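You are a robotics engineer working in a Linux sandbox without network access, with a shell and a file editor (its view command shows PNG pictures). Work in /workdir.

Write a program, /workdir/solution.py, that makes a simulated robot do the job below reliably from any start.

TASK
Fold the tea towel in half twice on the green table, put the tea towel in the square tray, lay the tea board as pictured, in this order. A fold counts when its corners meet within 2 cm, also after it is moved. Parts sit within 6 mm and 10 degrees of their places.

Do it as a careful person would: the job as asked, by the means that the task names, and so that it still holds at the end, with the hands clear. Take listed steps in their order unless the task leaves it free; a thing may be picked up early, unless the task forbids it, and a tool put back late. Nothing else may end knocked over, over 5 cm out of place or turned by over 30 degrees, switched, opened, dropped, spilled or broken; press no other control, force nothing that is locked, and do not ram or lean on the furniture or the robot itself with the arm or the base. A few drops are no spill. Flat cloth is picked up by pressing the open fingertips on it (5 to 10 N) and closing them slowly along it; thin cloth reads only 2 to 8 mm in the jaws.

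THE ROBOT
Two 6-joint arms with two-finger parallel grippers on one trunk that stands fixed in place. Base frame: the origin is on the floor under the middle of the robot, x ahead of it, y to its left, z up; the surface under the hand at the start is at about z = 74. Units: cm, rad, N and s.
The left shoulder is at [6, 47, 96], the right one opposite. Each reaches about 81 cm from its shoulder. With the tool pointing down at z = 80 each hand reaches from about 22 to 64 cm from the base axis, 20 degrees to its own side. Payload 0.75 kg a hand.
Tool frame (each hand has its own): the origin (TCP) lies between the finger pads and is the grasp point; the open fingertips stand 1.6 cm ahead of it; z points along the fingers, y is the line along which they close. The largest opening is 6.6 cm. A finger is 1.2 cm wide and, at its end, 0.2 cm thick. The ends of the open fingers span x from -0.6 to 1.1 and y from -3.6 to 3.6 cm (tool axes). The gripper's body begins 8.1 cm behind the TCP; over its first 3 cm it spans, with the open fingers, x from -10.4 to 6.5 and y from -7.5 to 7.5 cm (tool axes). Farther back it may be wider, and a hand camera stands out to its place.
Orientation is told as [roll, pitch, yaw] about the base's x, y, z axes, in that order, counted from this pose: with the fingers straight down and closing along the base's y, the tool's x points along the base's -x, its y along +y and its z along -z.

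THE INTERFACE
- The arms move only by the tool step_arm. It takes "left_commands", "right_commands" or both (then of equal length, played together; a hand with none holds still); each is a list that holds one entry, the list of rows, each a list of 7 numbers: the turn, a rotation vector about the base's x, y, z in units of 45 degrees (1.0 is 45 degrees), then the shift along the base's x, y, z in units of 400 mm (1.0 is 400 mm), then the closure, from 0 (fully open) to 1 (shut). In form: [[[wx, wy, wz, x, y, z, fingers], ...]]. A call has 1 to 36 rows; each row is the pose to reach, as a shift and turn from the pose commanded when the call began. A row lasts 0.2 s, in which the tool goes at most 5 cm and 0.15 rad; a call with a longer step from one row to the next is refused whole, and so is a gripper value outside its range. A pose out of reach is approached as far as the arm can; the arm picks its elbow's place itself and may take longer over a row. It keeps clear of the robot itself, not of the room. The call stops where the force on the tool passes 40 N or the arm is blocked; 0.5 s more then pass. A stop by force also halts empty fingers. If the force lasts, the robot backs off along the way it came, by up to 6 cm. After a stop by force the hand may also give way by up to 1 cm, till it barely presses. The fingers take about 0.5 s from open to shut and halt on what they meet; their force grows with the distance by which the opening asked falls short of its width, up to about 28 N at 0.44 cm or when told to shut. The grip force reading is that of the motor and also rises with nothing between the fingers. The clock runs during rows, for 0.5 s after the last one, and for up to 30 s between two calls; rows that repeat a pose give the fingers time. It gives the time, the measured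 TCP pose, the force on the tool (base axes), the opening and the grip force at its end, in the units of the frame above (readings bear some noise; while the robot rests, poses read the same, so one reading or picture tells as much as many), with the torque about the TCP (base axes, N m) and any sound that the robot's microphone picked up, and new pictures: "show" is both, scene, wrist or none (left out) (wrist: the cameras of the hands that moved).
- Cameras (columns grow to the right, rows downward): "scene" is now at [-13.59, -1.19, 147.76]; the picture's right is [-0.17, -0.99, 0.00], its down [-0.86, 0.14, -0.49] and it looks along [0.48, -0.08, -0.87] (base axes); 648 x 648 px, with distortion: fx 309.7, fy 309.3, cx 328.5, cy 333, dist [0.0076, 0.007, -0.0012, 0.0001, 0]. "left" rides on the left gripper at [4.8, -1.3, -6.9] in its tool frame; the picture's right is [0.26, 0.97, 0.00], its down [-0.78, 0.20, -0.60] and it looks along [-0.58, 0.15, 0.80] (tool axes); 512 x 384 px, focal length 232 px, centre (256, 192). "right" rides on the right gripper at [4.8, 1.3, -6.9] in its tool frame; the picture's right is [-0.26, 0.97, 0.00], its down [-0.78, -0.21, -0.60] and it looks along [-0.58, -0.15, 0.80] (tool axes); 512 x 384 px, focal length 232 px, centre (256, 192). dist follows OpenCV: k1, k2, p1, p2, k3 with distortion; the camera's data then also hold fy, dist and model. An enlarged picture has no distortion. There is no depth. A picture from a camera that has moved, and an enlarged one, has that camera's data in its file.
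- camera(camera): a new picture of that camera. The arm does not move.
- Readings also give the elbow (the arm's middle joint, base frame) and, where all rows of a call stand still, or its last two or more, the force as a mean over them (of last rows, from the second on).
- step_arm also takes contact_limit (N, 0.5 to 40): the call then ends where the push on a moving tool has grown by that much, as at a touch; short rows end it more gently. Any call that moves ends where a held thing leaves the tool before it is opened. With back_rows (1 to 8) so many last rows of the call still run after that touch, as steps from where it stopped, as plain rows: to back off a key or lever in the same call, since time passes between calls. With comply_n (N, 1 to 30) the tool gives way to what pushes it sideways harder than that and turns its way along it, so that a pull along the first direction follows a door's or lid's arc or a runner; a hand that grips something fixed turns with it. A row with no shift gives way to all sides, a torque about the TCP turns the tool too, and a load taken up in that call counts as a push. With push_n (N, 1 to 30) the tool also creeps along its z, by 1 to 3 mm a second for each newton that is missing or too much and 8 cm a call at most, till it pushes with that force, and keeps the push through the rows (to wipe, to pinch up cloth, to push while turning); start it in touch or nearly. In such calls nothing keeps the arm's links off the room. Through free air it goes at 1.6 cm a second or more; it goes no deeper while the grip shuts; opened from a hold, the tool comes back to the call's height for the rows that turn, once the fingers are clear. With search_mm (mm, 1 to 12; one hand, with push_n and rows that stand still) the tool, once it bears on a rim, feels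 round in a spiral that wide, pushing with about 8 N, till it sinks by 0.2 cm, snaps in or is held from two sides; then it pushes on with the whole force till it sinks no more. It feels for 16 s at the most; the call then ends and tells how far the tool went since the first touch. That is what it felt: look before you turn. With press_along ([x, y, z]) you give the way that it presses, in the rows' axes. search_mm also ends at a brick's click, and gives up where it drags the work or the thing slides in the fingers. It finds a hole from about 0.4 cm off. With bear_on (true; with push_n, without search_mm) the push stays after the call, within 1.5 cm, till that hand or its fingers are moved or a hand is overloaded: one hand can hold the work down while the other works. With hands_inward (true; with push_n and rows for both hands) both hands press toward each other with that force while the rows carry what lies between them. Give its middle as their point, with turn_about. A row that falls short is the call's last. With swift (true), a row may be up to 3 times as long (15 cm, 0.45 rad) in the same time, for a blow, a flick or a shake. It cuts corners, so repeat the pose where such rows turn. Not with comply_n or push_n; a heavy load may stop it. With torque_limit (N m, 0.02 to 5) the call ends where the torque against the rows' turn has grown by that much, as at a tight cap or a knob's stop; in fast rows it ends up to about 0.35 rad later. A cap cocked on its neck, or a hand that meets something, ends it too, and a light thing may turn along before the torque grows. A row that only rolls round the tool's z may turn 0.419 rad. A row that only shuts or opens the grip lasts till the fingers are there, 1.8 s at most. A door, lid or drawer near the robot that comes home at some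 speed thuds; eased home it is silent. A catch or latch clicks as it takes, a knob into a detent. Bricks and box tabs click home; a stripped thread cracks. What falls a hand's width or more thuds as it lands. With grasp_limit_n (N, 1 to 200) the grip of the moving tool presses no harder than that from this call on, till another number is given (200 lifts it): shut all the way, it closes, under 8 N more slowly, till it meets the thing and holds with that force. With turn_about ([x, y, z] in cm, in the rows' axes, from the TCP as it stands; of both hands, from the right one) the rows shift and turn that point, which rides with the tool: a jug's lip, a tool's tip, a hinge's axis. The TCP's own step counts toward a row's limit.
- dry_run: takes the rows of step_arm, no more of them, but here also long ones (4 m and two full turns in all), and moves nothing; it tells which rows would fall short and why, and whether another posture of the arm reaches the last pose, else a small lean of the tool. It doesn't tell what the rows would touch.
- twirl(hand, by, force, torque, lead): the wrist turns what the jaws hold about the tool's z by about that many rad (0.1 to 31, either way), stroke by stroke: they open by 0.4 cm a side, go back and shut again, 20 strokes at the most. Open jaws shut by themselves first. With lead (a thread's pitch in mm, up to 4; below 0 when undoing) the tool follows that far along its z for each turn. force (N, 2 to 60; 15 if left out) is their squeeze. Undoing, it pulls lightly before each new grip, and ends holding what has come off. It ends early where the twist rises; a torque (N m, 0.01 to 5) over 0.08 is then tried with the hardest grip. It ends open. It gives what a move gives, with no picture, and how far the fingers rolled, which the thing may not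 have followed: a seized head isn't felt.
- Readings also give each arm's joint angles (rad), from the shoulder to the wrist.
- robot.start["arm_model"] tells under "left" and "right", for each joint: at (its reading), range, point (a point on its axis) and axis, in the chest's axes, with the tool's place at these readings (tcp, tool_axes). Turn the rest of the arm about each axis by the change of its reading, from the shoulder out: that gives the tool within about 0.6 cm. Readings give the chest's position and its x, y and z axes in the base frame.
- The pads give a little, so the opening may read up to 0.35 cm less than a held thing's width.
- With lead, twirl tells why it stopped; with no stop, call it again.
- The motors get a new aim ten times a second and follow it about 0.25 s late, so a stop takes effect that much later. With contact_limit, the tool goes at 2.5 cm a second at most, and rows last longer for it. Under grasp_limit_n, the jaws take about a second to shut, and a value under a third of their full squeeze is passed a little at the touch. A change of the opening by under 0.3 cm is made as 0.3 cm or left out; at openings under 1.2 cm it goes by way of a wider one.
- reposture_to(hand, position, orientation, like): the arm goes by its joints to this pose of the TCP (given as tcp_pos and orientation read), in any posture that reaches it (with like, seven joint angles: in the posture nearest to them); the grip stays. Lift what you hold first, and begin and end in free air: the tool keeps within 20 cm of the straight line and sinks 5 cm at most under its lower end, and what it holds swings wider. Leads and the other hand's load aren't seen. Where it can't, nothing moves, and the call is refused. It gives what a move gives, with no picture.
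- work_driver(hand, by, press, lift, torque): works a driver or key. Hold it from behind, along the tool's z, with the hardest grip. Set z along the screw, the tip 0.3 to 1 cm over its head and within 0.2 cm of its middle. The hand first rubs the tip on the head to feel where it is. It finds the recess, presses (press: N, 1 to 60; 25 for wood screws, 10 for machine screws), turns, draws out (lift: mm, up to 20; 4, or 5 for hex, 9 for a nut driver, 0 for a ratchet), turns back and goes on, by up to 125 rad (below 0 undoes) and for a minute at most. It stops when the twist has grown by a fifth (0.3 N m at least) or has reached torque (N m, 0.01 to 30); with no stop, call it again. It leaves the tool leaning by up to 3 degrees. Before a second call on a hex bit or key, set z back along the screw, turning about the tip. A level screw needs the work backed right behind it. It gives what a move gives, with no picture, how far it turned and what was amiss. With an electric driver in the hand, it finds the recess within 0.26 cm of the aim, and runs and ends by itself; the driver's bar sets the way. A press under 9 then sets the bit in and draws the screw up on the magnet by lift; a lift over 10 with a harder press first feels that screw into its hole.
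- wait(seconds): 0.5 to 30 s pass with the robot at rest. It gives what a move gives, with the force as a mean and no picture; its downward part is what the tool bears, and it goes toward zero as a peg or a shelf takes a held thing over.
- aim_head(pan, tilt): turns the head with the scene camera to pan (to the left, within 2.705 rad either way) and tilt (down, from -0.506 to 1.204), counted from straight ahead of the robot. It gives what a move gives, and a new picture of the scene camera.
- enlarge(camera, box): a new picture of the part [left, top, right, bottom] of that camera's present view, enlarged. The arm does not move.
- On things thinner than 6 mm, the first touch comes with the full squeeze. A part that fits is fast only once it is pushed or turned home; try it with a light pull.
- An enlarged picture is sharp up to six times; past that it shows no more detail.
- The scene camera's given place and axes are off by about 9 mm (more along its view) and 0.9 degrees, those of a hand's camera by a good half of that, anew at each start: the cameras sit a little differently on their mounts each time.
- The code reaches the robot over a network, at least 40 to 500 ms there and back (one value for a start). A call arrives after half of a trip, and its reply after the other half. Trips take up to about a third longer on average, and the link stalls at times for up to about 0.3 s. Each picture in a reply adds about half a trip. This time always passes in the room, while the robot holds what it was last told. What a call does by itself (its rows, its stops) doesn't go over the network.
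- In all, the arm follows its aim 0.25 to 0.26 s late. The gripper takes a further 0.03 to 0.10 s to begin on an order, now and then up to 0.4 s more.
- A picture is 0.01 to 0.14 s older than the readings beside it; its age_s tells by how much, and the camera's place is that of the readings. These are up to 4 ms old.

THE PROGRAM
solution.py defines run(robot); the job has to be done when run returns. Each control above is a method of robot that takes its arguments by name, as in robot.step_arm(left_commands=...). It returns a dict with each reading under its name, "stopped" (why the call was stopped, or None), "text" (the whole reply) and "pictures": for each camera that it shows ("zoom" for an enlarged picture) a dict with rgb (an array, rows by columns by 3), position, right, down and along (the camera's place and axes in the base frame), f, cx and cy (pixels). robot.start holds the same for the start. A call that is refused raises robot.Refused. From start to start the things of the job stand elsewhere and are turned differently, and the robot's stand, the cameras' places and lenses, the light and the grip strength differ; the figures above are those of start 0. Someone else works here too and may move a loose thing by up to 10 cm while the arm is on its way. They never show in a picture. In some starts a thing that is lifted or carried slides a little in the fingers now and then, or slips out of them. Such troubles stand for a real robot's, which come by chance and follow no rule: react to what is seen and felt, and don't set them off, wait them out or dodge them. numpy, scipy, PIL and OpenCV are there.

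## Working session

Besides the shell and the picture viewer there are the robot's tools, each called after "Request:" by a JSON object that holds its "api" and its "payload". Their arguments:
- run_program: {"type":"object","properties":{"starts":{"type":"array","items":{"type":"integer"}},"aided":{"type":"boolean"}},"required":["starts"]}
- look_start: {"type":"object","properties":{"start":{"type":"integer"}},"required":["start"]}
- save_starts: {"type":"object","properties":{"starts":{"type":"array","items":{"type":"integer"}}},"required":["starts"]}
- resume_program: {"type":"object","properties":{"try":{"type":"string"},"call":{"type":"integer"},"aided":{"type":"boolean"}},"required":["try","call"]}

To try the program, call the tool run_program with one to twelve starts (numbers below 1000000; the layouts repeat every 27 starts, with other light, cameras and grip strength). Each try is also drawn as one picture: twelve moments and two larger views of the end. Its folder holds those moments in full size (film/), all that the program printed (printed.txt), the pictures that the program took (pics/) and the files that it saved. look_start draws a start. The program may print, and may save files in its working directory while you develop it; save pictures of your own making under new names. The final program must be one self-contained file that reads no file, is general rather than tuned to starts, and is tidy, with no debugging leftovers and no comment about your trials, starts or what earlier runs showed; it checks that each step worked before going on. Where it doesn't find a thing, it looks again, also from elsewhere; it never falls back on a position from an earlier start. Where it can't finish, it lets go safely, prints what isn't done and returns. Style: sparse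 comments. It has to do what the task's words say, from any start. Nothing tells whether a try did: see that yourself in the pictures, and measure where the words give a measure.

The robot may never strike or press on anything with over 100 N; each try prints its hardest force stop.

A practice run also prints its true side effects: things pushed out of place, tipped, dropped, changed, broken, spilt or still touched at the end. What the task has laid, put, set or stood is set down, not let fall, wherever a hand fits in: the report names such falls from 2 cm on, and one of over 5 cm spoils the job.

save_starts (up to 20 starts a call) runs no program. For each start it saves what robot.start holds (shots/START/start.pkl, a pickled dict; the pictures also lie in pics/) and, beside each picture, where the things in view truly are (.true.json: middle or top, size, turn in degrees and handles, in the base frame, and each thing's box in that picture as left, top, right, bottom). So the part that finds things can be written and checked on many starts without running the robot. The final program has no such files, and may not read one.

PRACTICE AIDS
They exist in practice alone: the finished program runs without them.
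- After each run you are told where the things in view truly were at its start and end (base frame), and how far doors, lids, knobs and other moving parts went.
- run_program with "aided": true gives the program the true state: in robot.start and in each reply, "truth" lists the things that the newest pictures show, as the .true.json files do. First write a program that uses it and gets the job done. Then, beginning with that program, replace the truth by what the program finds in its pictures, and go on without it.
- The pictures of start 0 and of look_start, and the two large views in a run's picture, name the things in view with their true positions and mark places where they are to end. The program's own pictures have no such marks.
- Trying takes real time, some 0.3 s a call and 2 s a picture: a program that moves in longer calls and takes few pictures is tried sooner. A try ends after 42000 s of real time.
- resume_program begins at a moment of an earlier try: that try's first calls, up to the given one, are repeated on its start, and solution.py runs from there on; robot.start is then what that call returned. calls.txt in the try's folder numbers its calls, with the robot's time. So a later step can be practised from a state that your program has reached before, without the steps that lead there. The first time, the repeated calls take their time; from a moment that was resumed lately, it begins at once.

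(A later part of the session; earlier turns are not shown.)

```bash
cd /workdir; cat src/h_folder.py
```

```text
# ---------------------------------------------------------------- handling the towel

PAD = np.array([0.5, 0.0, TIP])
SIDE = {"left": 1, "right": -1}
AHEAD = np.array([1.0, 0.0])
PRESSING = {"press_along": [0, 0, -1]}
PITCHES = np.radians([0, 12, 22, 30, 36, 42, 48, 54, -12, -22, -30])
DRIFT = 0.6
INSET = 3.6
RIDGE_INSET, FLAP, TRAY_FLAP, TRAY_RUN = 1.9, 2.8, 3.3, 1.4
OUTSIDE, DEPTH, TRAY_DEPTH = -1.5, 2.0, 2.2
FIRST_DEPTHS = {"left": 1.4, "right": DEPTH}
HIDDEN = {"left": 0.6, "right": 0.0}
SHRINK = 0.6
SCOOP_ROLL, SCOOP_JAWS = 1.45, 3.8
SCOOP_PITCHES = {0.75: 0.0, 0.7: 0.1, 0.65: 0.2, 0.85: 0.4, 0.6: 0.8, 0.55: 1.6, 0.5: 3.0}
# The steps of turning an end over, as (part of the way, height, pitch, roll), and changes to them with their costs.
TURN = np.array([[0.08, 2.8, 0.78, 1.6], [0.28, 6.5, 1.05, 2.2], [0.48, 9.9, 1.2, 3.1], [0.68, 9.2, 1.2, 3.7],
                 [0.87, 6.0, 1.0, 4.0], [0.96, 3.4, 0.85, 4.15], [1.0, 1.6, 0.78, 4.2]])
DODGES = sorted((1.5 * rise + 4 * abs(pitch) - 4 * roll, (0, rise, pitch, roll))
                for rise, pitch, roll in product((0, 0.8, 1.6), (0, -0.1, 0.1, -0.2, 0.2, -0.35), (0, -0.3)))
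FOUR_LAYERS = 0.325
TWIST = 1.9
PATIENCE = 2400


def touching(point, axes):
    return point - axes @ PAD, axes


def holding(hand, xy, height, yaw, lean=np.zeros(2)):
    """The pose with the fingertips at a point, leant along a vector and as much farther out as the reach needs."""
    point = at(xy, TABLE + height)
    leans = lean + np.arange(0, 1.3, 0.01)[:, None] * heading(bearing(hand, point))
    fingers = at(unit(leans) * np.sin(norm(leans))[:, None], -np.cos(norm(leans)))
    stretch = norm(point - (HAND_LENGTH + TIP) * fingers - SHOULDER[hand])
    lean = leans[np.argmin(np.maximum(stretch - 2 * norm(leans), 56.6))]
    return touching(point, tool(yaw, norm(lean), angle_of(lean)))


def clamping(xy, height, yaw, pitch, roll):
    """The pose with the shut fingertips at a point, pointing along the yaw and rolled about themselves."""
    axes = tool(yaw, pitch, yaw) @ rz(roll)
    return at(xy, TABLE + height) - TIP * axes[:, 2], axes


def hand_gap(step):
    left, right = (position + gripper_points(4.0)[0] @ axes.T for position, axes in step.values())
    return cdist(left, right).min()


def inward_lean(span):
    """How far two hands have to lean toward each other to pinch a span apart without touching."""
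    return np.clip(1.0 - 0.034 * span, 0.25, 0.75)


def blend(first, last, part):
    return first + part * (last - first)


def cheapest(ways):
    """Of ways that begin with their cost, the first that costs least."""
    return min(ways, key=lambda way: way[0])


def folded(middle, length):
    """The corners of the folded towel lying straight ahead: near left, near right, far right, far left."""
    return middle + SQUARE[[1, 2, 3, 0]] * [length, TOWEL / 2]


def lengthwise(corners):
    return unit(corners[2:].mean(0) - corners[:2].mean(0))


def mirrored(point, corners):
    """Where a point near the near end comes to lie when that end is laid on the far one."""
    near_left, near_right, far_right, far_left = corners
    near, far = unit(near_right - near_left), unit(far_right - far_left)
    return far_left + ((point - near_left) @ near) * far - ((point - near_left) @ left_of(near)) * left_of(far)


def turning(hand, grip, start, corners, steps):
    """The poses of a hand that turns the near end over like a page; it comes down farther out, its other side up."""
    end = mirrored(start, corners) + [-0.8, 0.1 + 0.5 * SIDE[hand]]
    spin = wrap(angle_of(mirrored(start + heading(grip.yaw), corners) - mirrored(start, corners)) - grip.yaw)
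    return [clamping(blend(start, end, part), height, grip.yaw + spin * part, pitch, -SIDE[hand] * roll)
            for part, height, pitch, roll in steps]


def headroom(swept):
    """How tall a thing may be at each place of the table while the hands go through some poses."""
    points = np.vstack([position + gripper_points(SCOOP_JAWS)[0] @ axes.T for position, axes in swept])
    lowest = np.full(MAP.shape, 99, np.float32)
    np.minimum.at(lowest, MAP.index(points), points[:, 2] - TABLE - 1.3)
    return cv2.erode(lowest, disc(2.4 / MAP.step))


@dataclass
class Grip:
    """A place to pinch the cloth. The fingers close across the yaw and lean along it."""
    xy: np.ndarray
    yaw: float
    pitch: float = 0.0
    tilt: float = 0.0
    floor: float = TABLE
    roll: float = 0.0

    def pose(self, height=0.0):
        axes = turn(self.tilt * at(heading(self.yaw), 0.0)) @ tool(self.yaw, self.pitch, self.yaw) @ rz(self.roll)
        return touching(at(self.xy, self.floor + height + 0.6 * abs(np.sin(self.pitch))), axes)

    @property
    def lean(self):
        return self.pitch * heading(self.yaw)

    def moved(self, shift):
        return replace(self, xy=self.xy + shift)

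    def inside(self, hand, depth):
        """The place of a finger in the arch that this grip has raised, some way inside the border."""
        return self.xy + (depth - RIDGE_INSET) * heading(self.yaw) - 0.2 * SIDE[hand] * left_of(heading(self.yaw))

    def scooping(self, hand, depth, width):
        """This grip rolled over its far finger, which then lies on the table in line with the arch."""
        rolled = replace(self, roll=-SIDE[hand] * SCOOP_ROLL)
        middle = at(self.inside(hand, depth), TABLE - 0.3) + rolled.pose()[1] @ (PAD - [0, SIDE[hand] * width / 2, TIP])
        return replace(rolled, xy=middle[:2], floor=middle[2])


@dataclass
class Page:
    """A hand's part in the second fold: its grips that gather, enter and clamp, and its steps that turn the end over."""
    gather: Grip
    entry: Grip
    end: Grip
    steps: np.ndarray

    def sweep(self, hand, corners):
        scoops = [grip.scooping(hand, depth, SCOOP_JAWS).pose()
                  for grip, depth in ((self.entry, OUTSIDE), (self.entry, DEPTH), (self.end, DEPTH))]
        return [self.gather.pose(), *scoops, *turning(hand, self.end, self.end.xy, corners, self.steps)]


def poses(grips, height=0.0):
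    return {hand: grip.pose(height) for hand, grip in grips.items()}


def together(left, right, gap=2.8):
    """Join the costed grips of two hands into pairs that keep clear of each other, the best first."""
    pairs = sorted(((a + b, {"left": one, "right": two}) for a, one in left for b, two in right), key=lambda pair: pair[0])
    return (pair for pair in pairs if hand_gap(poses(pair[1])) > gap)


class Folder:
    """Spreads the towel, folds it twice and lays it in the tray."""

    def __init__(self, rig, scene, porter):
        self.rig, self.scene, self.porter = rig, scene, porter
        self.place = scene.folding_place()
        self.map_room(scene.loose)
        self.strip, self.square, swept = self.plan_places()
        elbow_room = np.array([self.place[0] - 7, max(self.place[1], -5), 0])
        bare = within(at(self.place, 0.0), FOLDING_SIZE, MAP.xy) | within(elbow_room, np.array([22, 30]), MAP.xy)
        self.headroom = np.where(bare, 0, headroom(swept))

    def plan_places(self):
        """Where the towel lies best when folded once and twice, and the poses that the hands go through there."""
        grid = Grid((self.edge + TOWEL / 2 + 0.5, self.place[1] - 8), (self.place[0] + 2, self.place[1] + 11), 1.25)
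        costs = np.array([[min(self.plan_turning(folded(xy, TOWEL))[0] + self.crowding(at(xy, 0.0), (TOWEL - 1, TOWEL / 2 - 1)), 30)
                           for xy in row] for row in grid.xy])
        costs += ndimage.gaussian_filter(costs, 1.0, mode="constant", cval=15)
        strip = grid.peak(-costs - 0.3 * norm(grid.xy - self.place + [2.3, 0]))
        squares = strip + TOWEL / 4 * AHEAD + Grid((-12, -6), (1, 7), 3).xy.reshape(-1, 2)
        square = min(squares, key=lambda xy: 0.3 * norm(xy - strip - TOWEL / 4 * AHEAD)
                     + self.crowding(at(xy, 0.0), (TOWEL / 2,) * 2)
                     + sum(min(self.plan_taking(folded(xy + [1, miss], TOWEL / 2))[0], 15) for miss in (-1.5, 1.5)))
        pages, (_, grip, helper) = self.plan_turning(folded(strip, TOWEL))[1], self.plan_taking(folded(square, TOWEL / 2))
        if not (pages and helper):
            raise Trouble("there is no room to fold the towel")
        swept = [pose for hand in HANDS for pose in pages[hand].sweep(hand, folded(strip, TOWEL))]
        return strip, square, swept + [helper.pose(), *(grip.scooping("left", depth, SCOOP_JAWS).pose()
                                                        for depth in (OUTSIDE, TRAY_DEPTH))]

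    def prepare(self):
        """Look over the table, clear the folding place and see how the towel lies."""
        self.scene.survey()
        spread = self.scene.towel.sum() * MAP.step ** 2 > 0.7 * TOWEL ** 2
        self.porter.clear(np.where(spread & grown(self.scene.towel, 2.5 / MAP.step), 0, self.headroom))
        self.map_room()
        if not self.scene.towel.any():
            raise Trouble("the towel is not in sight")
        outline = MAP.outline(self.scene.towel)
        return self.look(outline, floor=self.scene.floor(outline.mean(0)))

    def map_room(self, without=()):
        heights = self.scene.heights(without, towel=0)
        self.room = Room(heights)
        self.free = MAP.distance_to((heights > TABLE) | ~self.scene.ground)
        self.edge = self.scene.front_edge(self.place[1])

    def crowding(self, place, size):
        """What it costs to let the towel cover a rectangle that comes near other things or the table's edge."""
        return 8 * max(0, 1.5 - self.free[within(place, np.array(size), MAP.xy)].min()) ** 2

    def time_used(self):
        return self.rig.reading["time_s"] / PATIENCE

    def look(self, points, margin=3.0, floor=TABLE):
        view = self.rig.look("scene", at(points, floor), margin)
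        middle = (np.min(points, 0) + np.max(points, 0)) / 2
        return Cloth(view, middle, floor, grown(self.scene.pixels_of_things(view), 3), self.scene.ground)

    def effort(self, steps, opening=4.0, apart=2.4, twist=1.0):
        """What a series of poses of one or both hands costs; infinite if one is blocked or out of reach."""
        worst = max(strain(hand, *pose, twist) for step in steps for hand, pose in step.items())
        if worst > 1:
            return np.inf
        spare = min(self.room.spare(*pose, opening) for step in steps for pose in step.values())
        gap = min(hand_gap(step) for step in steps) if len(steps[0]) == 2 else np.inf
        if spare < 0.1 or gap < apart:
            return np.inf
        return 1.5 * worst ** 2 + 3 * max(0, 1 - spare) + 0.5 * max(0, 4 - gap)

    def grips_at(self, hand, xy, yaw, turns=(0.0,), pitches=PITCHES, tilt=0.0, floor=TABLE):
        """The ways to pinch at a point with their costs, the best first."""
        grips = [(Grip(xy, yaw + turned, pitch, tilt, floor), 1.5 * abs(turned) + abs(pitch))
                 for turned in turns for pitch in pitches]
        ways = [(cost + self.effort([{hand: grip.pose()}]), grip) for grip, cost in grips]
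        return sorted((way for way in ways if way[0] < np.inf), key=lambda way: way[0])

    def follow(self, steps, **options):
        """Go through poses; tells whether that went undisturbed."""
        return not self.rig.move({hand: [(*step[hand], None) for step in steps] for hand in steps[0]}, **options)

    def lift(self, steps):
        """Go through poses after a pinch. The first one takes the pressure off, so that the others are met."""
        return self.follow(steps[:1], speed=1.5) and self.follow(steps[1:], speed=2.5, spin=0.09)

    def tips(self, hand):
        position, axes = self.rig.pose(hand)
        return position + axes @ PAD

    def holds(self, hand):
        return self.rig.closure[hand] == 1 and 0.08 < self.rig.opening(hand) < 2.0

    def hover(self, grips, width):
        near = all(norm(self.rig.position(hand) - grip.pose()[0]) < 8 for hand, grip in grips.items())
        self.rig.move({hand: [(*grip.pose(height), width) for height in (15, 4)[near:]] for hand, grip in grips.items()})

    def press(self, grips, push):
        """Bring the fingertips down on the cloth; tells whether nothing was in the way."""
        aims = {hand: replace(grip, xy=grip.xy - DRIFT * heading(bearing(hand, grip.xy))) for hand, grip in grips.items()}
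        if not all(self.follow([poses(aims, height)], rows=2) for height in (2, 0.7)):
            return False
        self.rig.move({hand: [(None, None, None)] for hand in grips}, rows=5, push_n=push, **PRESSING)
        return all(self.tips(hand)[2] < grip.floor + 2.6 for hand, grip in grips.items())

    def press_true(self, grips, push):
        """Press on the cloth, again with a better aim if the fingertips came down beside their places."""
        rig, aims = self.rig, dict(grips)
        for left in (2, 1, 0):
            if not self.press(aims, push):
                return False
            misses = {hand: self.tips(hand)[:2] - grips[hand].xy for hand in aims}
            aims = {hand: replace(aim, xy=aim.xy - 0.8 * misses[hand]) for hand, aim in aims.items()
                    if np.hypot(misses[hand] @ left_of(heading(aim.yaw)), 0.5 * misses[hand] @ heading(aim.yaw)) > 0.22}
            if not aims or not left:
                return True
            self.follow([{hand: (rig.position(hand) + 3 * UP, rig.axes(hand)) for hand in aims}], rows=2)

    def gather(self, grips, narrow):
        """Press the open fingertips on the cloth and close them part way; gives the grips on the arch that this raises."""
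        rig = self.rig
        self.hover(grips, JAW)
        if not self.press_true(grips, 6.0):
            return None
        before = {hand: self.tips(hand)[:2] for hand in grips}
        rig.move({hand: [(None, None, narrow)] for hand in grips}, rows=5, push_n=6.0, grasp_limit_n=200, **PRESSING)
        return {hand: replace(grip, xy=grip.xy + self.tips(hand)[:2] - before[hand]) for hand, grip in grips.items()}

    def pinch(self, grips, width, least=0.08, attempts=3):
        """Press the open fingertips on the cloth and close them, till they hold at least some thickness."""
        rig = self.rig
        self.hover(grips, width)
        empty = grips
        for attempt in range(attempts):
            if not self.press(empty, 6.0 + attempt):
                return False
            for _ in range(3):
                if not rig.move({hand: [(None, None, 0.0)] for hand in empty}, rows=int(2 + 1.2 * width),
                                push_n=6.0 + attempt, grasp_limit_n=200, **PRESSING):
                    break
            empty = {hand: grip for hand, grip in empty.items() if not self.holds(hand) or rig.opening(hand) < least}
            if not empty:
                break
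            rig.move({hand: [(rig.position(hand) + 3 * UP, None, None), (None, None, width + 0.4 * (attempt + 1))]
                      for hand in empty}, rows=2)
        return not empty

    def release(self, hands, width=3.0, sweep=np.zeros(2)):
        """Open the fingers, moving by sweep meanwhile, and take the hands away."""
< truncated lines 304-750 >
... in (0.32, 0.32, 0.42):
            if self.clamp({"left": entry}, depth, least, most):
                return depth
            before, depth = depth, depth + (0.5 if self.rig.opening("left") <= least else -0.5)
            self.rig.move({"left": [(*entry.scooping("left", way, SCOOP_JAWS).pose(0.3), SCOOP_JAWS) for way in (before, depth)]},
                          rows=4)
        return None

    def withdraw(self, hands, width, lowest):
        """Raise the upper fingers, let the lower ones sink toward a height, and draw both back out of the cloth."""
        rig, ways = self.rig, {}
        for hand in hands:
            position, axes = rig.pose(hand)
            sink = np.clip(position[2] + TIP * axes[2, 2] - lowest, 0, 0.8)
            opened = position + (width - rig.opening(hand)) / 2 * np.sign(axes[2, 1]) * axes[:, 1] - sink * UP
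            ways[hand] = [(opened + at(-back * unit(axes[:2, 2]), rise), axes, width)
                          for back, rise in ((0, 0), (2, 0.3), (4, 1.8))]
        rig.move({hand: way[:1] for hand, way in ways.items()}, rows=4)
        rig.move({hand: way[1:] for hand, way in ways.items()}, rows=3)
        self.leave(hands)

    def fit_turn(self, hand, grip, corners):
        """The cost and the steps of turning the end over, each changed as little as reach and room allow."""
        costs, steps = np.full(len(TURN), np.inf), TURN.copy()
        for extra, dodge in DODGES:
            poor = np.flatnonzero(costs > extra + 0.3)
            for k, pose in zip(poor, turning(hand, grip, grip.xy, corners, TURN[poor] + dodge) if len(poor) else ()):
                cost = extra + self.effort([{hand: pose}], 1.0, twist=TWIST)
                if cost < costs[k]:
                    costs[k], steps[k] = cost, TURN[k] + dodge
        return costs.max(), steps

    def pages(self, hand, corners):
        """A hand's ways to do its part in the second fold, with their costs."""
        side = SIDE[hand]
        near, far = corners[[0, 3] if hand == "left" else [1, 2]]
        inward = side * left_of(unit(near - far))
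        middle, end = (xy + RIDGE_INSET * inward
                       for xy in ((near + far) / 2, near + FLAP * unit(far - near) + HIDDEN[hand] * inward))
        ending = np.inf, None, None
        for skew in (0.04, 0.2, 0.35, 0.5):
            cost, grip = self.scoop(hand, Grip(end, angle_of(inward) - side * skew), [DEPTH + 0.2])
            if cost + 5 * skew < ending[0]:
                turn_cost, steps = self.fit_turn(hand, grip, corners)
                ending = cheapest([ending, (cost + 5 * skew + turn_cost, grip, steps)])
        ways = []
        for skew in (0.0, 0.15, 0.3) if ending[0] < np.inf else ():
            cost, entry = self.scoop(hand, Grip(middle, angle_of(inward) + side * skew), [OUTSIDE, DEPTH + 0.2])
            for gather in (replace(entry, pitch=pitch) for pitch in (0.5, 0.57, 0.65, 0.73, 0.81, 0.9)):
                ways.append((ending[0] + cost + 6 * skew + 2 * abs(gather.pitch - 0.7)
                             + self.effort([{hand: gather.pose()}], JAW, twist=TWIST), Page(gather, entry, *ending[1:])))
        return [way for way in ways if way[0] < np.inf]

    def plan_turning(self, corners):
        """The cost of the second fold and each hand's part in it."""
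        pairs = ((a + b, {"left": one, "right": two})
                 for (a, one), (b, two) in product(*(self.pages(hand, corners) for hand in HANDS)))
        for cost, pages in sorted(pairs, key=lambda pair: pair[0]):
            if hand_gap(poses({hand: page.gather for hand, page in pages.items()})) > 1.5:
                left, right = (page.sweep(hand, corners) for hand, page in pages.items())
                if all(hand_gap(dict(zip(HANDS, pair))) > 1.0 for pair in (*zip(left, right), (left[2], right[3]))):
                    return cost, pages
        return np.inf, None

    def shift(self, corners, middle, least=0.9):
        """Slide the towel, kept taut, till it lies straight with its middle at a place; tells whether it was moved."""
        centre, along = corners.mean(0), corners[2:].mean(0) - corners[:2].mean(0)
        if norm(middle - centre) + abs(along[1]) / 2 < least:
            return False

        def shifts(points, stretch):
            ends = points + stretch * unit(points)
            return np.stack([part * (middle - centre) + ends @ rz(part * angle_of(along))[:2, :2] - points
                             for part in (0.15, 0.55, 1)], 1)

        long, size = norm(along) > 0.75 * TOWEL, norm(np.array([along, corners[0] - corners[1]])) / 2
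        holds = product((size[0] - 3, 8.5), (np.pi, 2.85, 0, 2.35, 1.55)) if long else product((4, 5.3), (2.35, 1.55, np.pi))
        for share, (arm, angle) in product((1, 0), holds):
            chord = heading(angle_of(along) + angle)
            points = np.outer([arm, -arm], chord)
            lead = share * (size[1] - 5) * unit(shifts(points, 0)[:, -1])
            points += lead - long * np.outer(lead @ chord, chord)
            if (np.all(np.abs(points @ rz(angle_of(along))[:2, :2]) < size - 1.2)
                    and self.drag(centre + points, shifts(points, 0.8 * long))):
                return True
        return False

    def take_end(self, pages, corners, least):
        """Get a finger under both layers on each side and clamp the near end; gives where the hands hold, and its corners.

        One hand holds the towel while the finger of the other runs along under its border.
        """
        arches = self.gather({hand: page.gather for hand, page in pages.items()}, 4.9)
        if not (arches and self.follow([poses(arches, 3.5)], rows=3)):
            return None
        entries = {hand: replace(page.entry, xy=arches[hand].xy) for hand, page in pages.items()}
        depths = dict(FIRST_DEPTHS, left=self.enter(entries, FIRST_DEPTHS) and self.hold_border(entries["left"], least))
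        if not depths["left"]:
            return None
        starts, ahead = {}, lengthwise(corners)
        for hand, side, thickness in (("right", [1, 2], 0.16), ("left", [0, 3], least)):
            cloth, outward = self.look(corners), SIDE[hand] * left_of(ahead)
            drift = (cloth.beyond(blend(*corners[side], 0.19), outward, 0.0) * outward
                     - cloth.beyond(corners[:2].mean(0), -ahead, -SHRINK) * ahead)
            end = pages[hand].end.moved(drift - SHRINK * ahead)
            self.rig.go(hand, *entries[hand].scooping(hand, depths[hand], SCOOP_JAWS).pose(0.3), SCOOP_JAWS, rows=4)
            self.rig.go(hand, *end.scooping(hand, DEPTH, SCOOP_JAWS).pose(0.3), speed=0.8, spin=0.06)
            held = self.clamp({hand: end}, DEPTH, thickness)
            if not held:
                return None
            starts.update(held)
        return starts, corners + np.outer([1, 1, 0, 0], drift)

    def fold_again(self, cloth, attempt):
        """Lay the near end on the far one, or only slide the towel to its place if that makes it much easier."""
        corners = np.array([*cloth.end(-1), *cloth.end(1)[::-1]])
        cost, pages = self.plan_turning(corners)
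        if cost > self.plan_turning(folded(self.strip, TOWEL))[0] + 3 * attempt and self.shift(corners, self.strip) or not pages:
            return None
        taken = self.take_end(pages, corners, 0.205 if attempt < 3 else 0.185)
        if taken:
            starts, corners = taken
            cloth, ahead = self.look(corners), lengthwise(corners)
            near, far = cloth.beyond(corners[:2].mean(0), -ahead), cloth.beyond(corners[2:].mean(0), ahead)
            aside = np.median([0.0, *(side * cloth.beyond(blend(*corners[border], 0.15), side * left_of(ahead)) - 0.2
                                      for side, border in ((1, [3, 0]), (-1, [2, 1])))])
            if abs(near) < 1.8 and abs(far) < 2.2 and abs(aside) < 1.2:
                corners += np.outer([-near, -near, far, far], ahead) + np.outer([0, 0, aside, aside], left_of(ahead))
                ways = (turning(hand, page.end, starts[hand], corners, page.steps) for hand, page in pages.items())
                *steps, last = (dict(zip(HANDS, pair)) for pair in zip(*ways))
                if not (self.follow(steps, speed=1.8, spin=0.11) and self.follow([last], rows=4)):
                    return self.put_down()
        return self.withdraw(HANDS, 2.4, TABLE + 1.5)

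    # ------------------------------------------------------------ into the tray

    def carrying(self, grip, start, middle, spin, aside, stroke):
        """Lift the folded towel with its corners uppermost, turn it and draw it out in the tray."""
        def step(xy, height, yaw):
            pitches = np.arange(min(0.5 + 0.05 * height, 0.75), min(0.5 + 0.1 * height, 1.35), 0.05)
            ways = [clamping(xy, height, yaw, pitch, np.interp(height, [3, 10], [0, 0.5]) - SCOOP_ROLL) for pitch in pitches]
            return {"left": min(ways, key=lambda pose: max(strain("left", *pose, TWIST), 0.5))}

        trailing = heading(angle_of(middle - start) + spin + aside)
        end = self.scene.tray[:2] - rz(spin)[:2, :2] @ (middle - start) + rz(grip.yaw + spin)[:2, :2] @ [1.5, -0.8]
        lift = [step(blend(start, middle, part), height, grip.yaw) for part, height in ((0.1, 3), (0.7, 10), (1.0, 21))]
        way = (stroke, stroke, stroke, 0.68 * stroke, 0.45 * stroke, 0.21 * stroke, 1.4, 0)
        heights = (21, 21, 16, 12, 8.8, 5.3, 3.0, 1.5)
        return lift, [step(end + back * trailing, height, grip.yaw + spin) for back, height in zip(way, heights)]

    def plan_taking(self, corners):
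        """The cost of taking the folded towel next to its corners, the left hand's grip and that of the right, which helps."""
        across = unit(corners[2] - corners[3])
        xy, aside = corners[3] + RIDGE_INSET * across - TRAY_FLAP * left_of(across), -TRAY_RUN * left_of(across)
        scoops = ((5 * skew, self.scoop("left", Grip(xy, angle_of(across) + skew), [OUTSIDE, TRAY_DEPTH], aside))
                  for skew in (0.0, 0.15, 0.3))
        cost, grip = cheapest((extra + cost, grip) for extra, (cost, grip) in scoops)
        helpers = self.grips_at("right", xy + aside + 2.4 * heading(grip.yaw), angle_of(-across), (0.0, -0.15, 0.15), PITCHES[4:8])
        return (cost + helpers[0][0], grip, helpers[0][1]) if helpers and cost < np.inf else (np.inf, None, None)

    def plan_carrying(self, grip, corners):
        """The cost and the way of laying the folded towel in the tray."""
        across = unit(corners[2] - corners[3])
        middle = corners[3] + TOWEL / 4 * across - 6.7 * left_of(across)
        plans = []
        for spin, aside, stroke in product(np.arange(-0.3, 1.55, 0.12), (0.0, -0.3, 0.3), (18, 15, 12)):
            way = middle, spin, aside, stroke
            lift, lay = self.carrying(grip, grip.inside("left", TRAY_DEPTH), *way)
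            fit = (1.5 * np.sin(2 * (angle_of(across) + spin - 0.15 - self.scene.tray[2])) ** 4
                   + 2 * abs(aside) + 0.2 * (18 - stroke) + 0.3 * abs(spin))
            plans.append((fit + self.effort(lift + lay, 1.4, twist=TWIST), way))
        return cheapest(plans)

    def to_tray(self, cloth, attempt):
        """While the right hand holds an arch up, the left one takes all four layers; it lays them in the tray."""
        left, right = cloth.end(1)
        corners = np.array([*cloth.corners[:2], right, left])
        cost, grip, helper = self.plan_taking(corners)
        if (cost > self.plan_taking(folded(self.square, TOWEL / 2))[0] + 2 * attempt and self.shift(corners, self.square)
                or not helper):
            return None
        cost, way = self.plan_carrying(grip, corners)
        if cost == np.inf:
            return self.porter.clear(np.where(grown(within(self.scene.tray, TRAY_SIZE, MAP.xy), 12 / MAP.step), 2, self.headroom))
        arch = self.gather({"right": helper}, 4.6)
        if not arch:
            return self.leave(["right"])
        ahead = left_of(unit(right - left))
        entry = grip.moved(((arch["right"].xy - helper.xy) @ ahead - TRAY_RUN) * ahead)
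        inside = (self.enter({"left": entry}, {"left": TRAY_DEPTH - 0.4})
                  and self.follow([{"left": grip.scooping("left", TRAY_DEPTH, SCOOP_JAWS).pose(0.3)}], rows=4))
        self.follow([poses(arch, 4)], rows=3)
        start = inside and self.clamp({"left": grip}, TRAY_DEPTH, FOUR_LAYERS)
        if start:
            self.rig.park(["right"])
            lift, lay = self.carrying(grip, start["left"], *way)
        if not (start and self.follow(lift[:1], speed=1.5) and self.rig.opening("left") > FOUR_LAYERS):
            return self.withdraw(["left"], SCOOP_JAWS, TRAY_FLOOR + 0.5)
        if not (self.follow(lift[1:] + lay[:2], speed=2.2, spin=0.09) and self.follow(lay[2:], speed=1.8)):
            return self.put_down()
        position, axes = self.rig.pose("left")
        self.withdraw(["left"], SCOOP_JAWS, TRAY_FLOOR + 0.5)
        return self.flatten((position + TIP * axes[:, 2])[:2], unit(axes[:2, 2]))

    def flatten(self, crest, inward):
        """Press out the arch that the finger has left in the border, toward the corners."""
        points = crest + 0.8 * left_of(inward) + np.outer([-0.5, 1.0], inward)
        for _, grip in [way for point in points for way in self.touches("left", point, TRAY_FLOOR)][:1]:
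            self.slide({"left": grip}, {"left": left_of(inward)})

    # ------------------------------------------------------------ all in turn

    def stage(self, cloth, leniency):
        """How far the towel is: 1 folded once, 2 folded twice, 3 in the tray; 0 if it is not folded neatly."""
        try:
            sides, stray, lack = cloth.flaws(TOWEL / 2, TOWEL / 2)
        except Trouble:
            return 0
        stowed = within(self.scene.tray, TRAY_SIZE - 13, cloth.middle)
        if stray > (1.3 + 0.55 * stowed) * leniency or lack > 1.9 * leniency or cloth.evenness() < 0.55 / leniency:
            return 0
        if np.abs(sides - [0, TOWEL / 2, 0, TOWEL / 2]).max() < 1.6:
            return 1
        if sides.max() < (1.45 + 0.25 * stowed) * leniency and np.abs(sides).sum() < 4.2 * leniency:
            return 2 + stowed
        return 0

    def fold_and_stow(self):
        """Do one step after the other, look after each, and begin anew where the folds are not neat."""
        while True:
            cloth = self.iron(self.spread(), [0, 2], 0.9, 0.4)
            self.fold_once(self.iron(cloth, [3, 1], -1.0, 1.0))
            attempts = {1: 0, 2: 0}
            while max(attempts.values()) < 6:
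                cloth = self.prepare()
                stage = self.stage(cloth, 1 + 0.4 * self.time_used() ** 3)
                if stage == 3:
                    return
                if not stage:
                    break
                attempts[stage] += 1
                (self.fold_again if stage == 1 else self.to_tray)(cloth, attempts[stage])
```

```bash
cd /workdir; sed -n 300,540p src/h_folder.py
```

```text
        return not empty

    def release(self, hands, width=3.0, sweep=np.zeros(2)):
        """Open the fingers, moving by sweep meanwhile, and take the hands away."""
        rig = self.rig
        dips = {hand: width / 2 * abs(rig.axes(hand)[2, 1]) for hand in hands}
        rig.move({hand: [(rig.position(hand) + at(sweep, dips[hand]), None, width)] for hand in hands}, rows=4)
        self.leave(hands)

    def unpinch(self, sweep):
        """Open the fingers while they press on the cloth and sweep on, which irons out what they held."""
        rig = self.rig
        ends = {hand: rig.position(hand) + at(sweep, 0.0) for hand in HANDS}
        low = [hand for hand in HANDS if self.tips(hand)[2] < TABLE + 2
               and self.room.spare(ends[hand] - (self.tips(hand)[2] - TABLE - 0.5) * UP, rig.axes(hand), 4.0) > 0.3]
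        if len(low) < 2:
            rig.move({hand: [(None, None, 3.0)] for hand in HANDS if hand not in low}, rows=4)
        if low:
            rig.move({hand: [(None, None, None)] for hand in low}, rows=4, push_n=3.0, **PRESSING)
            rig.move({hand: [(ends[hand] + (rig.position(hand) - ends[hand]) * UP, None, 4.0)] for hand in low},
                     rows=6, push_n=3.0, **PRESSING)
        self.leave(HANDS)

    def leave(self, hands):
        rig = self.rig
        rig.move({hand: [(rig.position(hand) + 3 * UP - 3 * rig.axes(hand)[:, 2], None, None)] for hand in hands}, rows=2)
        rig.park()

    def put_down(self):
        """Lay down whatever the hands still hold, on the folding place."""
        rig = self.rig
        hands = [hand for hand in HANDS if self.holds(hand)]
        if len(hands) == 1 and self.tips(hands[0])[2] > TABLE + 8:
            rig.park([other(hands[0])])
            return self.trail(hands[0])
        if hands:
            rig.move({hand: [(rig.position(hand) - max(self.tips(hand)[2] - TABLE - 2, 0) * UP, None, None)]
                      for hand in hands}, speed=2.5)
        return self.release(HANDS)

    # ------------------------------------------------------------ spreading

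    def fetch(self, cloth):
        """Press on the crumpled towel and slide it to where both hands reach all round it."""
        goal = np.array([self.place[0] + 1, np.clip(0, self.place[1] - 5, self.place[1] + 5)])
        ways = [(cost + self.effort([{hand: replace(grip, xy=goal).pose()}]), hand, grip) for hand in HANDS
                for cost, grip in self.grips_at(hand, cloth.middle, bearing(hand, cloth.middle), (0.0, -0.3, 0.3))[:4]]
        cost, hand, grip = min(ways, key=lambda way: way[0], default=(np.inf,) * 3)
        if cost == np.inf or norm(goal - cloth.middle) < 4:
            return False
        self.hover({hand: grip}, JAW)
        if self.press({hand: grip}, 3.0):
            self.rig.go(hand, at(goal - cloth.middle, 0.0) + self.rig.position(hand), speed=1.0, push_n=3.0, **PRESSING)
        self.leave([hand])
        return True

    def trail(self, hand):
        """Let the towel hang from one hand and draw it out across the folding place."""
        yaw = bearing(hand, self.place)
        strokes = []
        for nearer, direction in product((0, 4, 8), heading(np.arange(0.4, 6.3, np.pi / 4))):
            middle = self.place + [-nearer / 2, SIDE[hand] * nearer]
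            stroke = [{hand: holding(hand, middle + along * direction, height, yaw)}
                      for along, height in ((-12, 38), (-12, 38), (-9, 29), (-1, 19), (7, 9), (11, 4), (11, 1.5))]
            strokes.append((self.effort(stroke) + 0.5 * nearer, stroke))
        if self.follow([{hand: holding(hand, blend(self.tips(hand)[:2], self.place, 0.5), 37, yaw)}], speed=3):
            self.follow(cheapest(strokes)[1], speed=2.2)
        self.release([hand])

    def spread_by_one(self, cloth, attempt):
        """Draw the towel out by a corner, or by what looks most like one."""
        ways = []
        for index, bend, match in cloth.tips:
            xy = cloth.outline[index] + (4.5 if match > 0.9 else 2.5) * left_of(cloth.tangents[index])
            for hand in HANDS:
                for cost, grip in self.grips_at(hand, xy, bearing(hand, xy), (0.0, -0.6, 0.6))[:1]:
                    ways.append((0.1 * cost - match - 0.1 * bend - 0.3 * (match > 0.9), hand, grip))
        if not ways:
            raise Trouble("the towel is out of reach")
        _, hand, grip = sorted(ways, key=lambda way: way[0])[attempt % 3 % len(ways)]
        if self.pinch({hand: grip}, 3.6):
            above = holding(hand, blend(grip.xy, cloth.middle, 0.6), 18, grip.yaw, grip.lean)
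            self.follow([{hand: grip.pose(4)}, {hand: above}], speed=2.5)
        self.put_down()

    def hanging(self, ahead, height, span, tilt=0.0):
        """Both hands holding the towel across the folding place, some way ahead of its middle."""
        return {hand: holding(hand, self.place + [ahead, side * span / 2], height, -side * np.pi / 2,
                              [tilt, -side * inward_lean(span)]) for hand, side in SIDE.items()}

    def lifting(self, grips, middle):
        """From the pinches up to where the towel hangs free, across the folding place."""
        centre = (grips["left"].xy + grips["right"].xy) / 2
        chord = grips["left"].xy - grips["right"].xy
        span, spin = norm(chord) - 0.6, wrap(np.pi / 2 - angle_of(chord))
        steps = [poses(grips, 3)]
        for xy, height, part in ((blend(centre, middle, 0.3), 10, 0.05), (blend(centre, middle, 0.7), 18, 0.2),
                                 (blend(middle, self.place, 0.2), 24, 0.4), (blend(middle, self.place, 0.5), 28, 0.6),
                                 (blend(middle, self.place, 0.8), 30, 0.8), (self.place, 30, 1.0)):
            across = heading(angle_of(chord) + part * spin)
            steps.append({})
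            for hand, side in SIDE.items():
                grip = grips[hand]
                yaw = grip.yaw + part * (spin + wrap(-side * np.pi / 2 - spin - grip.yaw))
                lean = blend(grip.lean, -side * inward_lean(span) * across, min(1, 2 * part))
                steps[-1][hand] = holding(hand, xy + side * span / 2 * across, height, yaw, lean)
        return steps

    def raised(self, step):
        """A step with each hand lifted a little where it would touch something."""
        rises = np.arange(0, 3.6, 0.5)
        return {hand: (position + next((rise for rise in rises
                                        if self.room.spare(position + rise * UP, axes, 3.0) > 0.3), 0) * UP, axes)
                for hand, (position, axes) in step.items()}

    def laying(self, span, sense):
        """The cost and the poses of a stroke that lays the hanging towel down, as long as the hands reach.

        Coming down, the hands point onward and go back a little, so that the hem does not get under the towel.
        """
        drop = TOWEL - INSET - 1.7
        parts = np.array([0, 0, 0.04, 0.17, 0.35, 0.58, 0.78, 0.9, 1.03, 1.02, 0.96])
        heights = (drop + 5, drop + 5, drop + 2.8, drop, drop - 3.7, drop - 8.2, 10.5, 7.5, 4.2, 2.2, 0.9)
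        tilts = sense * np.array([0, 0, 0, 0, 0, 0.15, 0.35, 0.55, 0.7, 0.65, 0.1])
        edge = self.edge - self.place[0]
        ends = sense * np.array([-17, 9.3])
        best = np.inf, None
        for shift, share in product((0, 1.5, 3, 4.5, 7, 10), (1.0, 0.5)):
            first, last = np.maximum(ends - shift, np.minimum(ends, edge + (0.5 if sense > 0 else 8.5)))
            level = [self.hanging(ahead, height, span, tilt)
                     for ahead, height, tilt in zip(blend(first, last, parts), heights, share * tilts)]
            steps = list(map(self.raised, level))
            cost = self.effort(steps, 3.0) + 0.2 * shift + 0.6 * (np.ptp(ends) - abs(last - first)) + 3 * (1 - share)
            cost += 0.6 * sum(steps[-1][hand][0][2] - level[-1][hand][0][2] for hand in HANDS)
            best = (cost, steps) if cost < best[0] else best
            if best[0] < 0.2 * shift + 1.5:
                break
        return best

    def plan_spreading(self, cloth, crosswise=0.0):
        """The best way to lift the towel with both hands: the grips, the sense of the stroke, whether it is taut."""
        @cache
        def ways(hand, index, sector):
            xy = cloth.outline[index] + INSET * left_of(cloth.tangents[index])
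            return self.grips_at(hand, xy, sector * 0.05, (0.0, -0.25, 0.25, -0.5, 0.5))[:16]

        strokes = {sense: self.laying(18.0, sense)[0] + 2.5 * (sense < 0) for sense in (1, -1)}
        best, plan = -np.inf, None
        for worth, first, second, taut in islice(cloth.pairs(crosswise), 120):
            if worth < best + 2:
                break
            along = angle_of(cloth.outline[second] - cloth.outline[first])
            yaws = along + np.clip(wrap(angle_of(cloth.tangents[[first, second]]) - along), -0.5, 0.5) + [0, np.pi]
            for sense, hands in ((1, HANDS[::-1]), (-1, HANDS)):
                if sense * np.sin(along) < -0.35:
                    continue
                choices = {hand: ways(hand, index, round(yaw / 0.05)) for hand, index, yaw in zip(hands, (first, second), yaws)}
                for cost, grips in islice(together(**choices), 3):
                    cost += self.effort(self.lifting(grips, cloth.middle), 0.5) + strokes[sense] - min(strokes.values())
                    if worth - cost > best:
                        best, plan = worth - cost, (grips, sense, taut)
        return plan

    def span(self):
        return norm(self.tips("left") - self.tips("right"))

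    def stretch(self):
        """Draw the hands apart till the cloth between them holds them back."""
        span = self.span()
        while span < 23 and all(map(self.holds, HANDS)):
            before = span
            stopped = not self.follow([self.hanging(0, 30, span + 2)], rows=3)
            span = self.span()
            if stopped or span < before + 1.0:
                return span - 1.0
        return span

    def spread_by_two(self, cloth, grips, sense, taut):
        """Lift the towel with both hands and lay it down in one stroke that smooths it."""
        if self.pinch(grips, 3.4) and self.lift(self.lifting(grips, cloth.middle)):
            _, stroke = self.laying(self.span() if taut else self.stretch(), sense)
            if stroke and all(map(self.holds, HANDS)) and self.follow(stroke, speed=2.2):
                return self.unpinch(3.0 * sense * AHEAD)
        return self.put_down()

    def touches(self, hand, xy, floor=TABLE):
        """The ways to press a fingertip on a point with their costs, the best first."""
        return self.grips_at(hand, xy, bearing(hand, xy), (0.0, -0.4, 0.4, -0.8, 0.8), floor=floor)

    def slide(self, grips, shifts):
        """Press fingertips on the cloth and slide each through its shifts."""
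        rig = self.rig
        self.hover(grips, 0.8)
        if self.press(grips, 3.0):
            ways = {hand: rig.position(hand) + at(np.atleast_2d(shifts[hand]), 0.0) for hand in grips}
            speed = np.clip(max(np.abs(shift).max() for shift in shifts.values()) / 10, 0.5, 1.2)
            rig.move({hand: [(point, None, None) for point in way] for hand, way in ways.items()},
                     speed=speed, push_n=3.0, **PRESSING)
        self.leave(list(grips))

    def unhindered(self, grip, shift):
        """As much of a stroke as keeps the hand clear of other things."""
        return shift * next((part for part in (1, 0.85, 0.7) if self.room.spare(*grip.moved(part * shift).pose(), 0.8) > 0.3), 0.55)

    def smooth(self, cloth, tried):
        """Pull the ends of a side apart that lie too near to each other; tells whether there is such a side."""
        ends = cloth.ends.copy()
        ends[cloth.ears] = cloth.corners[cloth.ears]
        points = ends + (2.2 + 2 * np.isin(range(4), cloth.ears))[:, None] * unit(cloth.middle - ends)
        touches = [{hand: self.touches(hand, point)[:12] for hand in HANDS} for point in points]
        plans = []
        for first, second in permutations(range(4), 2):
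            slack = TOWEL - min(norm(ends[first] - ends[second]), norm(cloth.corners[first] - cloth.corners[second]) + 0.2)
            outward, side = unit(points[first] - points[second]), frozenset((first, second))
            if (first - second) % 2 == 0 or not 1.25 + 0.25 * bool(cloth.ears) < slack < tried.get(side, np.inf) - 0.3:
                continue
            for cost, grips in islice(together(touches[first]["left"], touches[second]["right"], 4.0), int(outward[1] > -0.5)):
                shifts = {hand: sense * (slack / 2 + 1.3) * outward for hand, sense in SIDE.items()}
                plans.append((0.3 * cost - slack, side, slack, grips, shifts))
            for hand in HANDS if slack > 1.5 else ():
                for cost, grip in touches[first][hand][:1]:
                    plans.append((6 + 0.3 * cost - 0.5 * (outward @ AHEAD), side, slack,
                                  {hand: grip}, {hand: min(slack + 1, 6) * outward}))
        for _, side, slack, grips, shifts in sorted(plans, key=lambda plan: plan[0]):
            if self.effort([{hand: replace(grip, xy=grip.xy + 0.6 * shifts[hand]).pose()
                             for hand, grip in grips.items()}], 0.8) < np.inf:
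                tried[side] = slack
                self.slide(grips, {hand: self.unhindered(grip, shifts[hand]) for hand, grip in grips.items()})
                return True
        return False

    def rub(self, cloth, ear):
        """Roll out a corner that is turned over on top, while the other hand holds the towel down."""
        corner = cloth.corners[ear]
        outward, lack = unit(corner - cloth.middle), norm(cloth.outline - corner).min()
        shift = (2 * lack + 1) * outward
        plans = []
        for hand, turned in product(HANDS, (0.0, -0.3, 0.3)):
            start, pin = corner - (2 * lack - 0.3) * outward, corner - 25 * heading(angle_of(outward) + turned)
            ways = {hand: [(cost + self.effort([{hand: replace(grip, xy=start + 0.7 * shift).pose()}], 0.8), grip)
                           for cost, grip in self.touches(hand, start)[:25]], other(hand): self.touches(other(hand), pin)[:12]}
```

```bash
cd /workdir; sed -n 540,756p src/h_folder.py
```

```text
                           for cost, grip in self.touches(hand, start)[:25]], other(hand): self.touches(other(hand), pin)[:12]}
            plans += [(cost + 3 * abs(turned), hand, grips)
                      for cost, grips in islice(together(**ways, gap=4.0), 1) if cost < np.inf]
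        for _, hand, grips in sorted(plans, key=lambda plan: plan[0])[:1]:
            self.slide(grips, {hand: self.unhindered(grips[hand], shift), other(hand): np.zeros(2)})
        return bool(plans)

    def cure(self, cloth, tried):
        """Do something against the flaws of the open towel; tells whether anything was left to try."""
        if "shift" not in tried and self.free[MAP.index(cloth.outline)].min() < 0.9 and self.shift(cloth.corners, self.place, 3.0):
            tried["shift"] = 0
            return True
        if self.smooth(cloth, tried):
            return True
        for ear in cloth.ears:
            if ear not in tried:
                tried[ear] = 0
                if self.rub(cloth, ear):
                    return True
        combs = tried.get("combs", 0)
        if combs == 3 or not self.comb(cloth):
            return False
        tried.clear()
        tried["combs"] = combs + 1
        return True

    def drag(self, points, shifts):
        """Slide the whole towel by a point for each hand; tells whether the hands reach that."""
        def reachable(hand, point, way):
            ways = [(cost + self.effort([{hand: replace(grip, xy=point + shift).pose()} for shift in way], 0.8), grip)
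                    for cost, grip in self.touches(hand, point)[:25]]
            return [way for way in ways if way[0] < np.inf]

        for _, grips in islice(together(*map(reachable, HANDS, points, shifts)), 1):
            self.slide(grips, dict(zip(HANDS, shifts)))
            return True
        return False

    def swivel(self, cloth, sense):
        """Give the towel a quarter turn on the spot."""
        for share in (0.72, 0.6, 0.5):
            arms = share * (cloth.corners[[3, 1] if sense > 0 else [0, 2]] - cloth.middle)
            angles = angle_of(arms)[:, None] + sense * np.linspace(0, np.pi / 2, 6)[1:]
            if self.drag(cloth.middle + arms, norm(arms)[:, None, None] * heading(angles) - arms[:, None]):
                return True
        return False

    def comb(self, cloth):
        """Slide a hem out over the table's edge and back: the edge turns out a corner that is tucked under."""
        if not cloth.ears or min(cloth.ears) > 1 and not self.swivel(cloth, 1 if 3 in cloth.ears else -1):
            return False
        if min(cloth.ears) > 1:
            cloth = self.prepare()
        near, far = cloth.corners[:2], cloth.corners[:1:-1]
        overhang = min(4.8 + 0.7 * cdist(near, cloth.outline).min(1).max(), 7.0)
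        y = blend(near[:, 1].mean(), self.place[1], 0.5)
        hem = np.array([self.scene.front_edge(y) - overhang, y])
        straighten = rz(angle_of(near[0] - near[1]) - np.pi / 2)[:2, :2]
        holds = (blend(blend(near, near[::-1], 0.15), blend(far, far[::-1], 0.15), part) for part in (0.32, 0.4, 0.48, 0.6))
        if any(self.drag(points, (hem + (points - near.mean(0)) @ straighten - points)[:, None]) for points in holds):
            self.draw_back(self.prepare())
        return True

    def draw_back(self, cloth):
        """Slide the towel that hangs over the table's edge back to the folding place."""
        far = cloth.outline[[np.argmax(cloth.outline @ [1, side]) for side in (1, -1)]]
        back = (self.place[0] + 13.2 - far[:, 0].mean()) * AHEAD
        return any(self.drag(far + inset * unit(cloth.middle - far), [[back]] * 2) for inset in (5, 7, 9))

    def lies_flat(self, cloth, leniency):
        if cloth.area < 0.9 * TOWEL ** 2 or cloth.ears and leniency < 2:
            return False
        _, stray, lack = cloth.flaws(TOWEL, TOWEL)
        slack = TOWEL - sum(norm(points - np.roll(points, 1, 0)) for points in (cloth.ends, cloth.corners)) / 2
        return slack.max() < 1.3 * leniency and stray < 1.2 * leniency and lack < 1.3 * leniency

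    def retrieve(self, cloth):
        """Take the towel back out of the tray."""
        ways = [way for part in (0.0, 0.25, 0.5) for point in blend(cloth.middle, cloth.corners, part)
                for way in self.grips_at("left", point, bearing("left", point), (0.0, -0.3, 0.3, -0.6, 0.6), floor=TRAY_FLOOR)[:1]]
        if not ways:
            raise Trouble("the towel is out of reach")
        grip = cheapest(ways)[1]
        if self.pinch({"left": grip}, 3.6):
            self.lift([{"left": grip.pose(3)},
                       *({"left": holding("left", blend(grip.xy, self.place, part), height, grip.yaw, grip.lean)}
                         for part, height in ((0.0, 18), (0.15, 35)))])
        self.put_down()

    def spread(self):
        cloth = self.prepare()
        for _ in range(3):
            if within(self.scene.tray, TRAY_SIZE, cloth.middle):
                self.retrieve(cloth)
                cloth = self.prepare()
        if cloth.area < 0.6 * TOWEL ** 2 and self.fetch(cloth):
            cloth = self.prepare()
        for attempt in range(20):
            if self.time_used() > 1:
                break
            tried = {}
            for _ in range(12):
                if self.lies_flat(cloth, 1 + 0.06 * attempt) or not cloth.is_open or not self.cure(cloth, tried):
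                    break
                cloth = self.prepare()
            if self.lies_flat(cloth, 1.35 + 0.06 * attempt):
                return cloth
            plan = self.plan_spreading(cloth, 8.0 * np.clip(attempt - 1, 0, 2))
            if plan:
                self.spread_by_two(cloth, *plan)
            else:
                self.spread_by_one(cloth, attempt)
            cloth = self.prepare()
        raise Trouble("the towel could not be folded neatly in good time")

    def iron(self, cloth, diagonal, least, beyond):
        """Stretch a diagonal of the flat towel if it is slack by some amount; gives the towel as it then lies."""
        slack = TOWEL * np.sqrt(2) - norm(np.subtract(*cloth.ends[diagonal]))
        for part, inset in product((0.0, 0.2, 0.35), (3, 5, 7)) if slack > least else ():
            pair = np.vstack([cloth.ends[:2], blend(cloth.ends[2:], cloth.ends[1::-1], part)])[diagonal]
            outward = unit(pair - pair[::-1])
            if self.drag(pair - inset * outward, (slack / 2 + beyond) * outward[:, None]):
                return self.prepare()
        return cloth

    # ------------------------------------------------------------ folding

    def halving(self, grips, span, strip, far, bow, tilt):
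        """Lift the towel by its middle line, turn that till one hand is ahead and lay both halves down to its left."""
        near, left = other(far), left_of(heading(strip[2]))
        centre, chord = (grips[near].xy + grips[far].xy) / 2, grips[far].xy - grips[near].xy

        def step(xy, height, part, back=0.0):
            yaw = blend(angle_of(chord), strip[2], part)
            return {hand: holding(hand, xy + SIDE[hand] * SIDE[far] * span / 2 * heading(yaw), height, yaw,
                                  blend(grips[hand].lean, bow * (hand == near) * heading(yaw), part) + back * left)
                    for hand in HANDS}

        lift = [step(centre, height, 0) for height in (3, 10, 16.5)]
        lift += [step(blend(centre, strip[:2] + 14.5 * left, part), 16.5, part) for part in (*np.linspace(0.1, 1, 10), 1, 1)]
        stroke = ((13, 14.5, 0), (3.5, 10.2, 0.2), (-1, 6.4, 0.6), (-5, 3, 1), (-6.1, 1.0, 1))
        return lift, [step(strip[:2] + y * left, height, 1, share * tilt) for y, height, share in stroke]

    def plan_halving(self, cloth, far):
        """The cost, the grips and the way of the first fold; the strip comes to lie at its place if there is room."""
        middles, across = cloth.middle_line()
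        ways = {hand: self.grips_at(hand, middle + 1.9 * SIDE[hand] * across + (0.25 - 0.15 * SIDE[far]) * left_of(across),
                                    angle_of(-SIDE[far] * across), (0.0, -0.15, 0.15)) for hand, middle in zip(HANDS, middles)}
        strips = []
        for shift, slant in product(Grid((-1.5, -7.5), (6.5, 5), 1.5).xy.reshape(-1, 2), (0.0, -0.25, -0.5)):
            strip, off = np.append(self.strip + shift, slant), norm(shift) - 10 * slant
            swept = np.append(on_board(strip, np.array([0, 3.0])), slant)
            strips.append((self.crowding(swept, (TOWEL, 20)) + min(off, 2 + 0.15 * off), strip))
        best = np.inf, None, None
        for cost, grips in islice(together(**ways), 1):
            for extra, strip in sorted(strips, key=lambda way: way[0]):
                for bow, tilt in product((0.4, 0.15, 0.0), (0.6, 0.2)) if cost + extra < best[0] else ():
                    lift, lay = self.halving(grips, TOWEL - 3.5, strip, far, bow, tilt)
                    upright = sum(0.6 - min(axes[:2, 2] @ left_of(heading(strip[2])), 0.6) for _, axes in lay[-1].values())
                    effort = self.effort(lift + lay, 3.0, 2.0) + 0.4 - bow + 1.5 * upright
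                    best = cheapest([best, (cost + extra + effort, grips, (strip, far, bow, tilt))])
        return best

    def fold_once(self, cloth):
        """Fold the flat towel in half, or only slide it nearer if the hands cannot do that where it lies."""
        cost, grips, way = self.plan_halving(cloth, "right")
        if cost > 16:
            cost, grips, way = cheapest([(cost, grips, way), self.plan_halving(cloth, "left")])
        if cost == np.inf:
            return self.shift(cloth.corners, np.array([max(self.edge + TOWEL / 2 + 2, self.place[0] - 4), self.place[1]]))
        if self.pinch(grips, 3.6):
            lift, lay = self.halving(grips, self.span() + 0.6, *way)
            if self.lift(lift) and self.follow(lay, speed=1.8):
                return self.release(HANDS, 3.0, -1.3 * left_of(heading(way[0][2])))
        return self.put_down()

    def scoop(self, hand, grip, depths, aside=np.zeros(2)):
        """The cost and the lean of a grip in which a finger lies under the border at some depths; it may enter aside."""
        best = np.inf, grip
        for pitch, cost in SCOOP_PITCHES.items():
            if cost < best[0]:
                leant = replace(grip, pitch=pitch)
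                steps = [{hand: leant.moved((depth < 0) * aside).scooping(hand, depth, SCOOP_JAWS).pose()} for depth in depths]
                best = cheapest([best, (cost + self.effort(steps, SCOOP_JAWS, twist=TWIST), leant)])
        return best

    def enter(self, arches, depths):
        """Slide a finger along the table into the mouth of each arch; tells whether nothing was in the way."""
        rig = self.rig
        outside = {hand: arch.scooping(hand, OUTSIDE, SCOOP_JAWS) for hand, arch in arches.items()}
        inside = {hand: arch.scooping(hand, depths[hand], SCOOP_JAWS) for hand, arch in arches.items()}
        self.hover(outside, SCOOP_JAWS)
        if not self.press_true(outside, 3.0):
            return False
        rig.move({hand: [(at(grip.pose()[0], rig.position(hand)[2]), None, None)] for hand, grip in inside.items()},
                 rows=7, push_n=2.0, **PRESSING)
        return self.follow([poses(inside, 0.3)], rows=2)

    def clamp(self, arches, depth, least, most=0.7):
        """Close the upper fingers on the lower ones; gives where they hold, if what they hold has the right thickness."""
        rig = self.rig
        rig.move({hand: [(*arch.scooping(hand, depth, 0.0).pose(0.4), 0.0)] for hand, arch in arches.items()},
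                 rows=8, grasp_limit_n=200)
        if all(least < rig.opening(hand) < most for hand in arches):
            return {hand: (rig.position(hand) + TIP * rig.axes(hand)[:, 2])[:2] for hand in arches}
        return None

    def hold_border(self, entry, least):
        """Clamp the open border, deeper if a layer is missed and less deep if the hem has rolled; gives the depth."""
        depth = FIRST_DEPTHS["left"]
        for most in (0.32, 0.32, 0.42):
            if self.clamp({"left": entry}, depth, least, most):
                return depth
            before, depth = depth, depth + (0.5 if self.rig.opening("left") <= least else -0.5)
            self.rig.move({"left": [(*entry.scooping("left", way, SCOOP_JAWS).pose(0.3), SCOOP_JAWS) for way in (before, depth)]},
                          rows=4)
        return None
```

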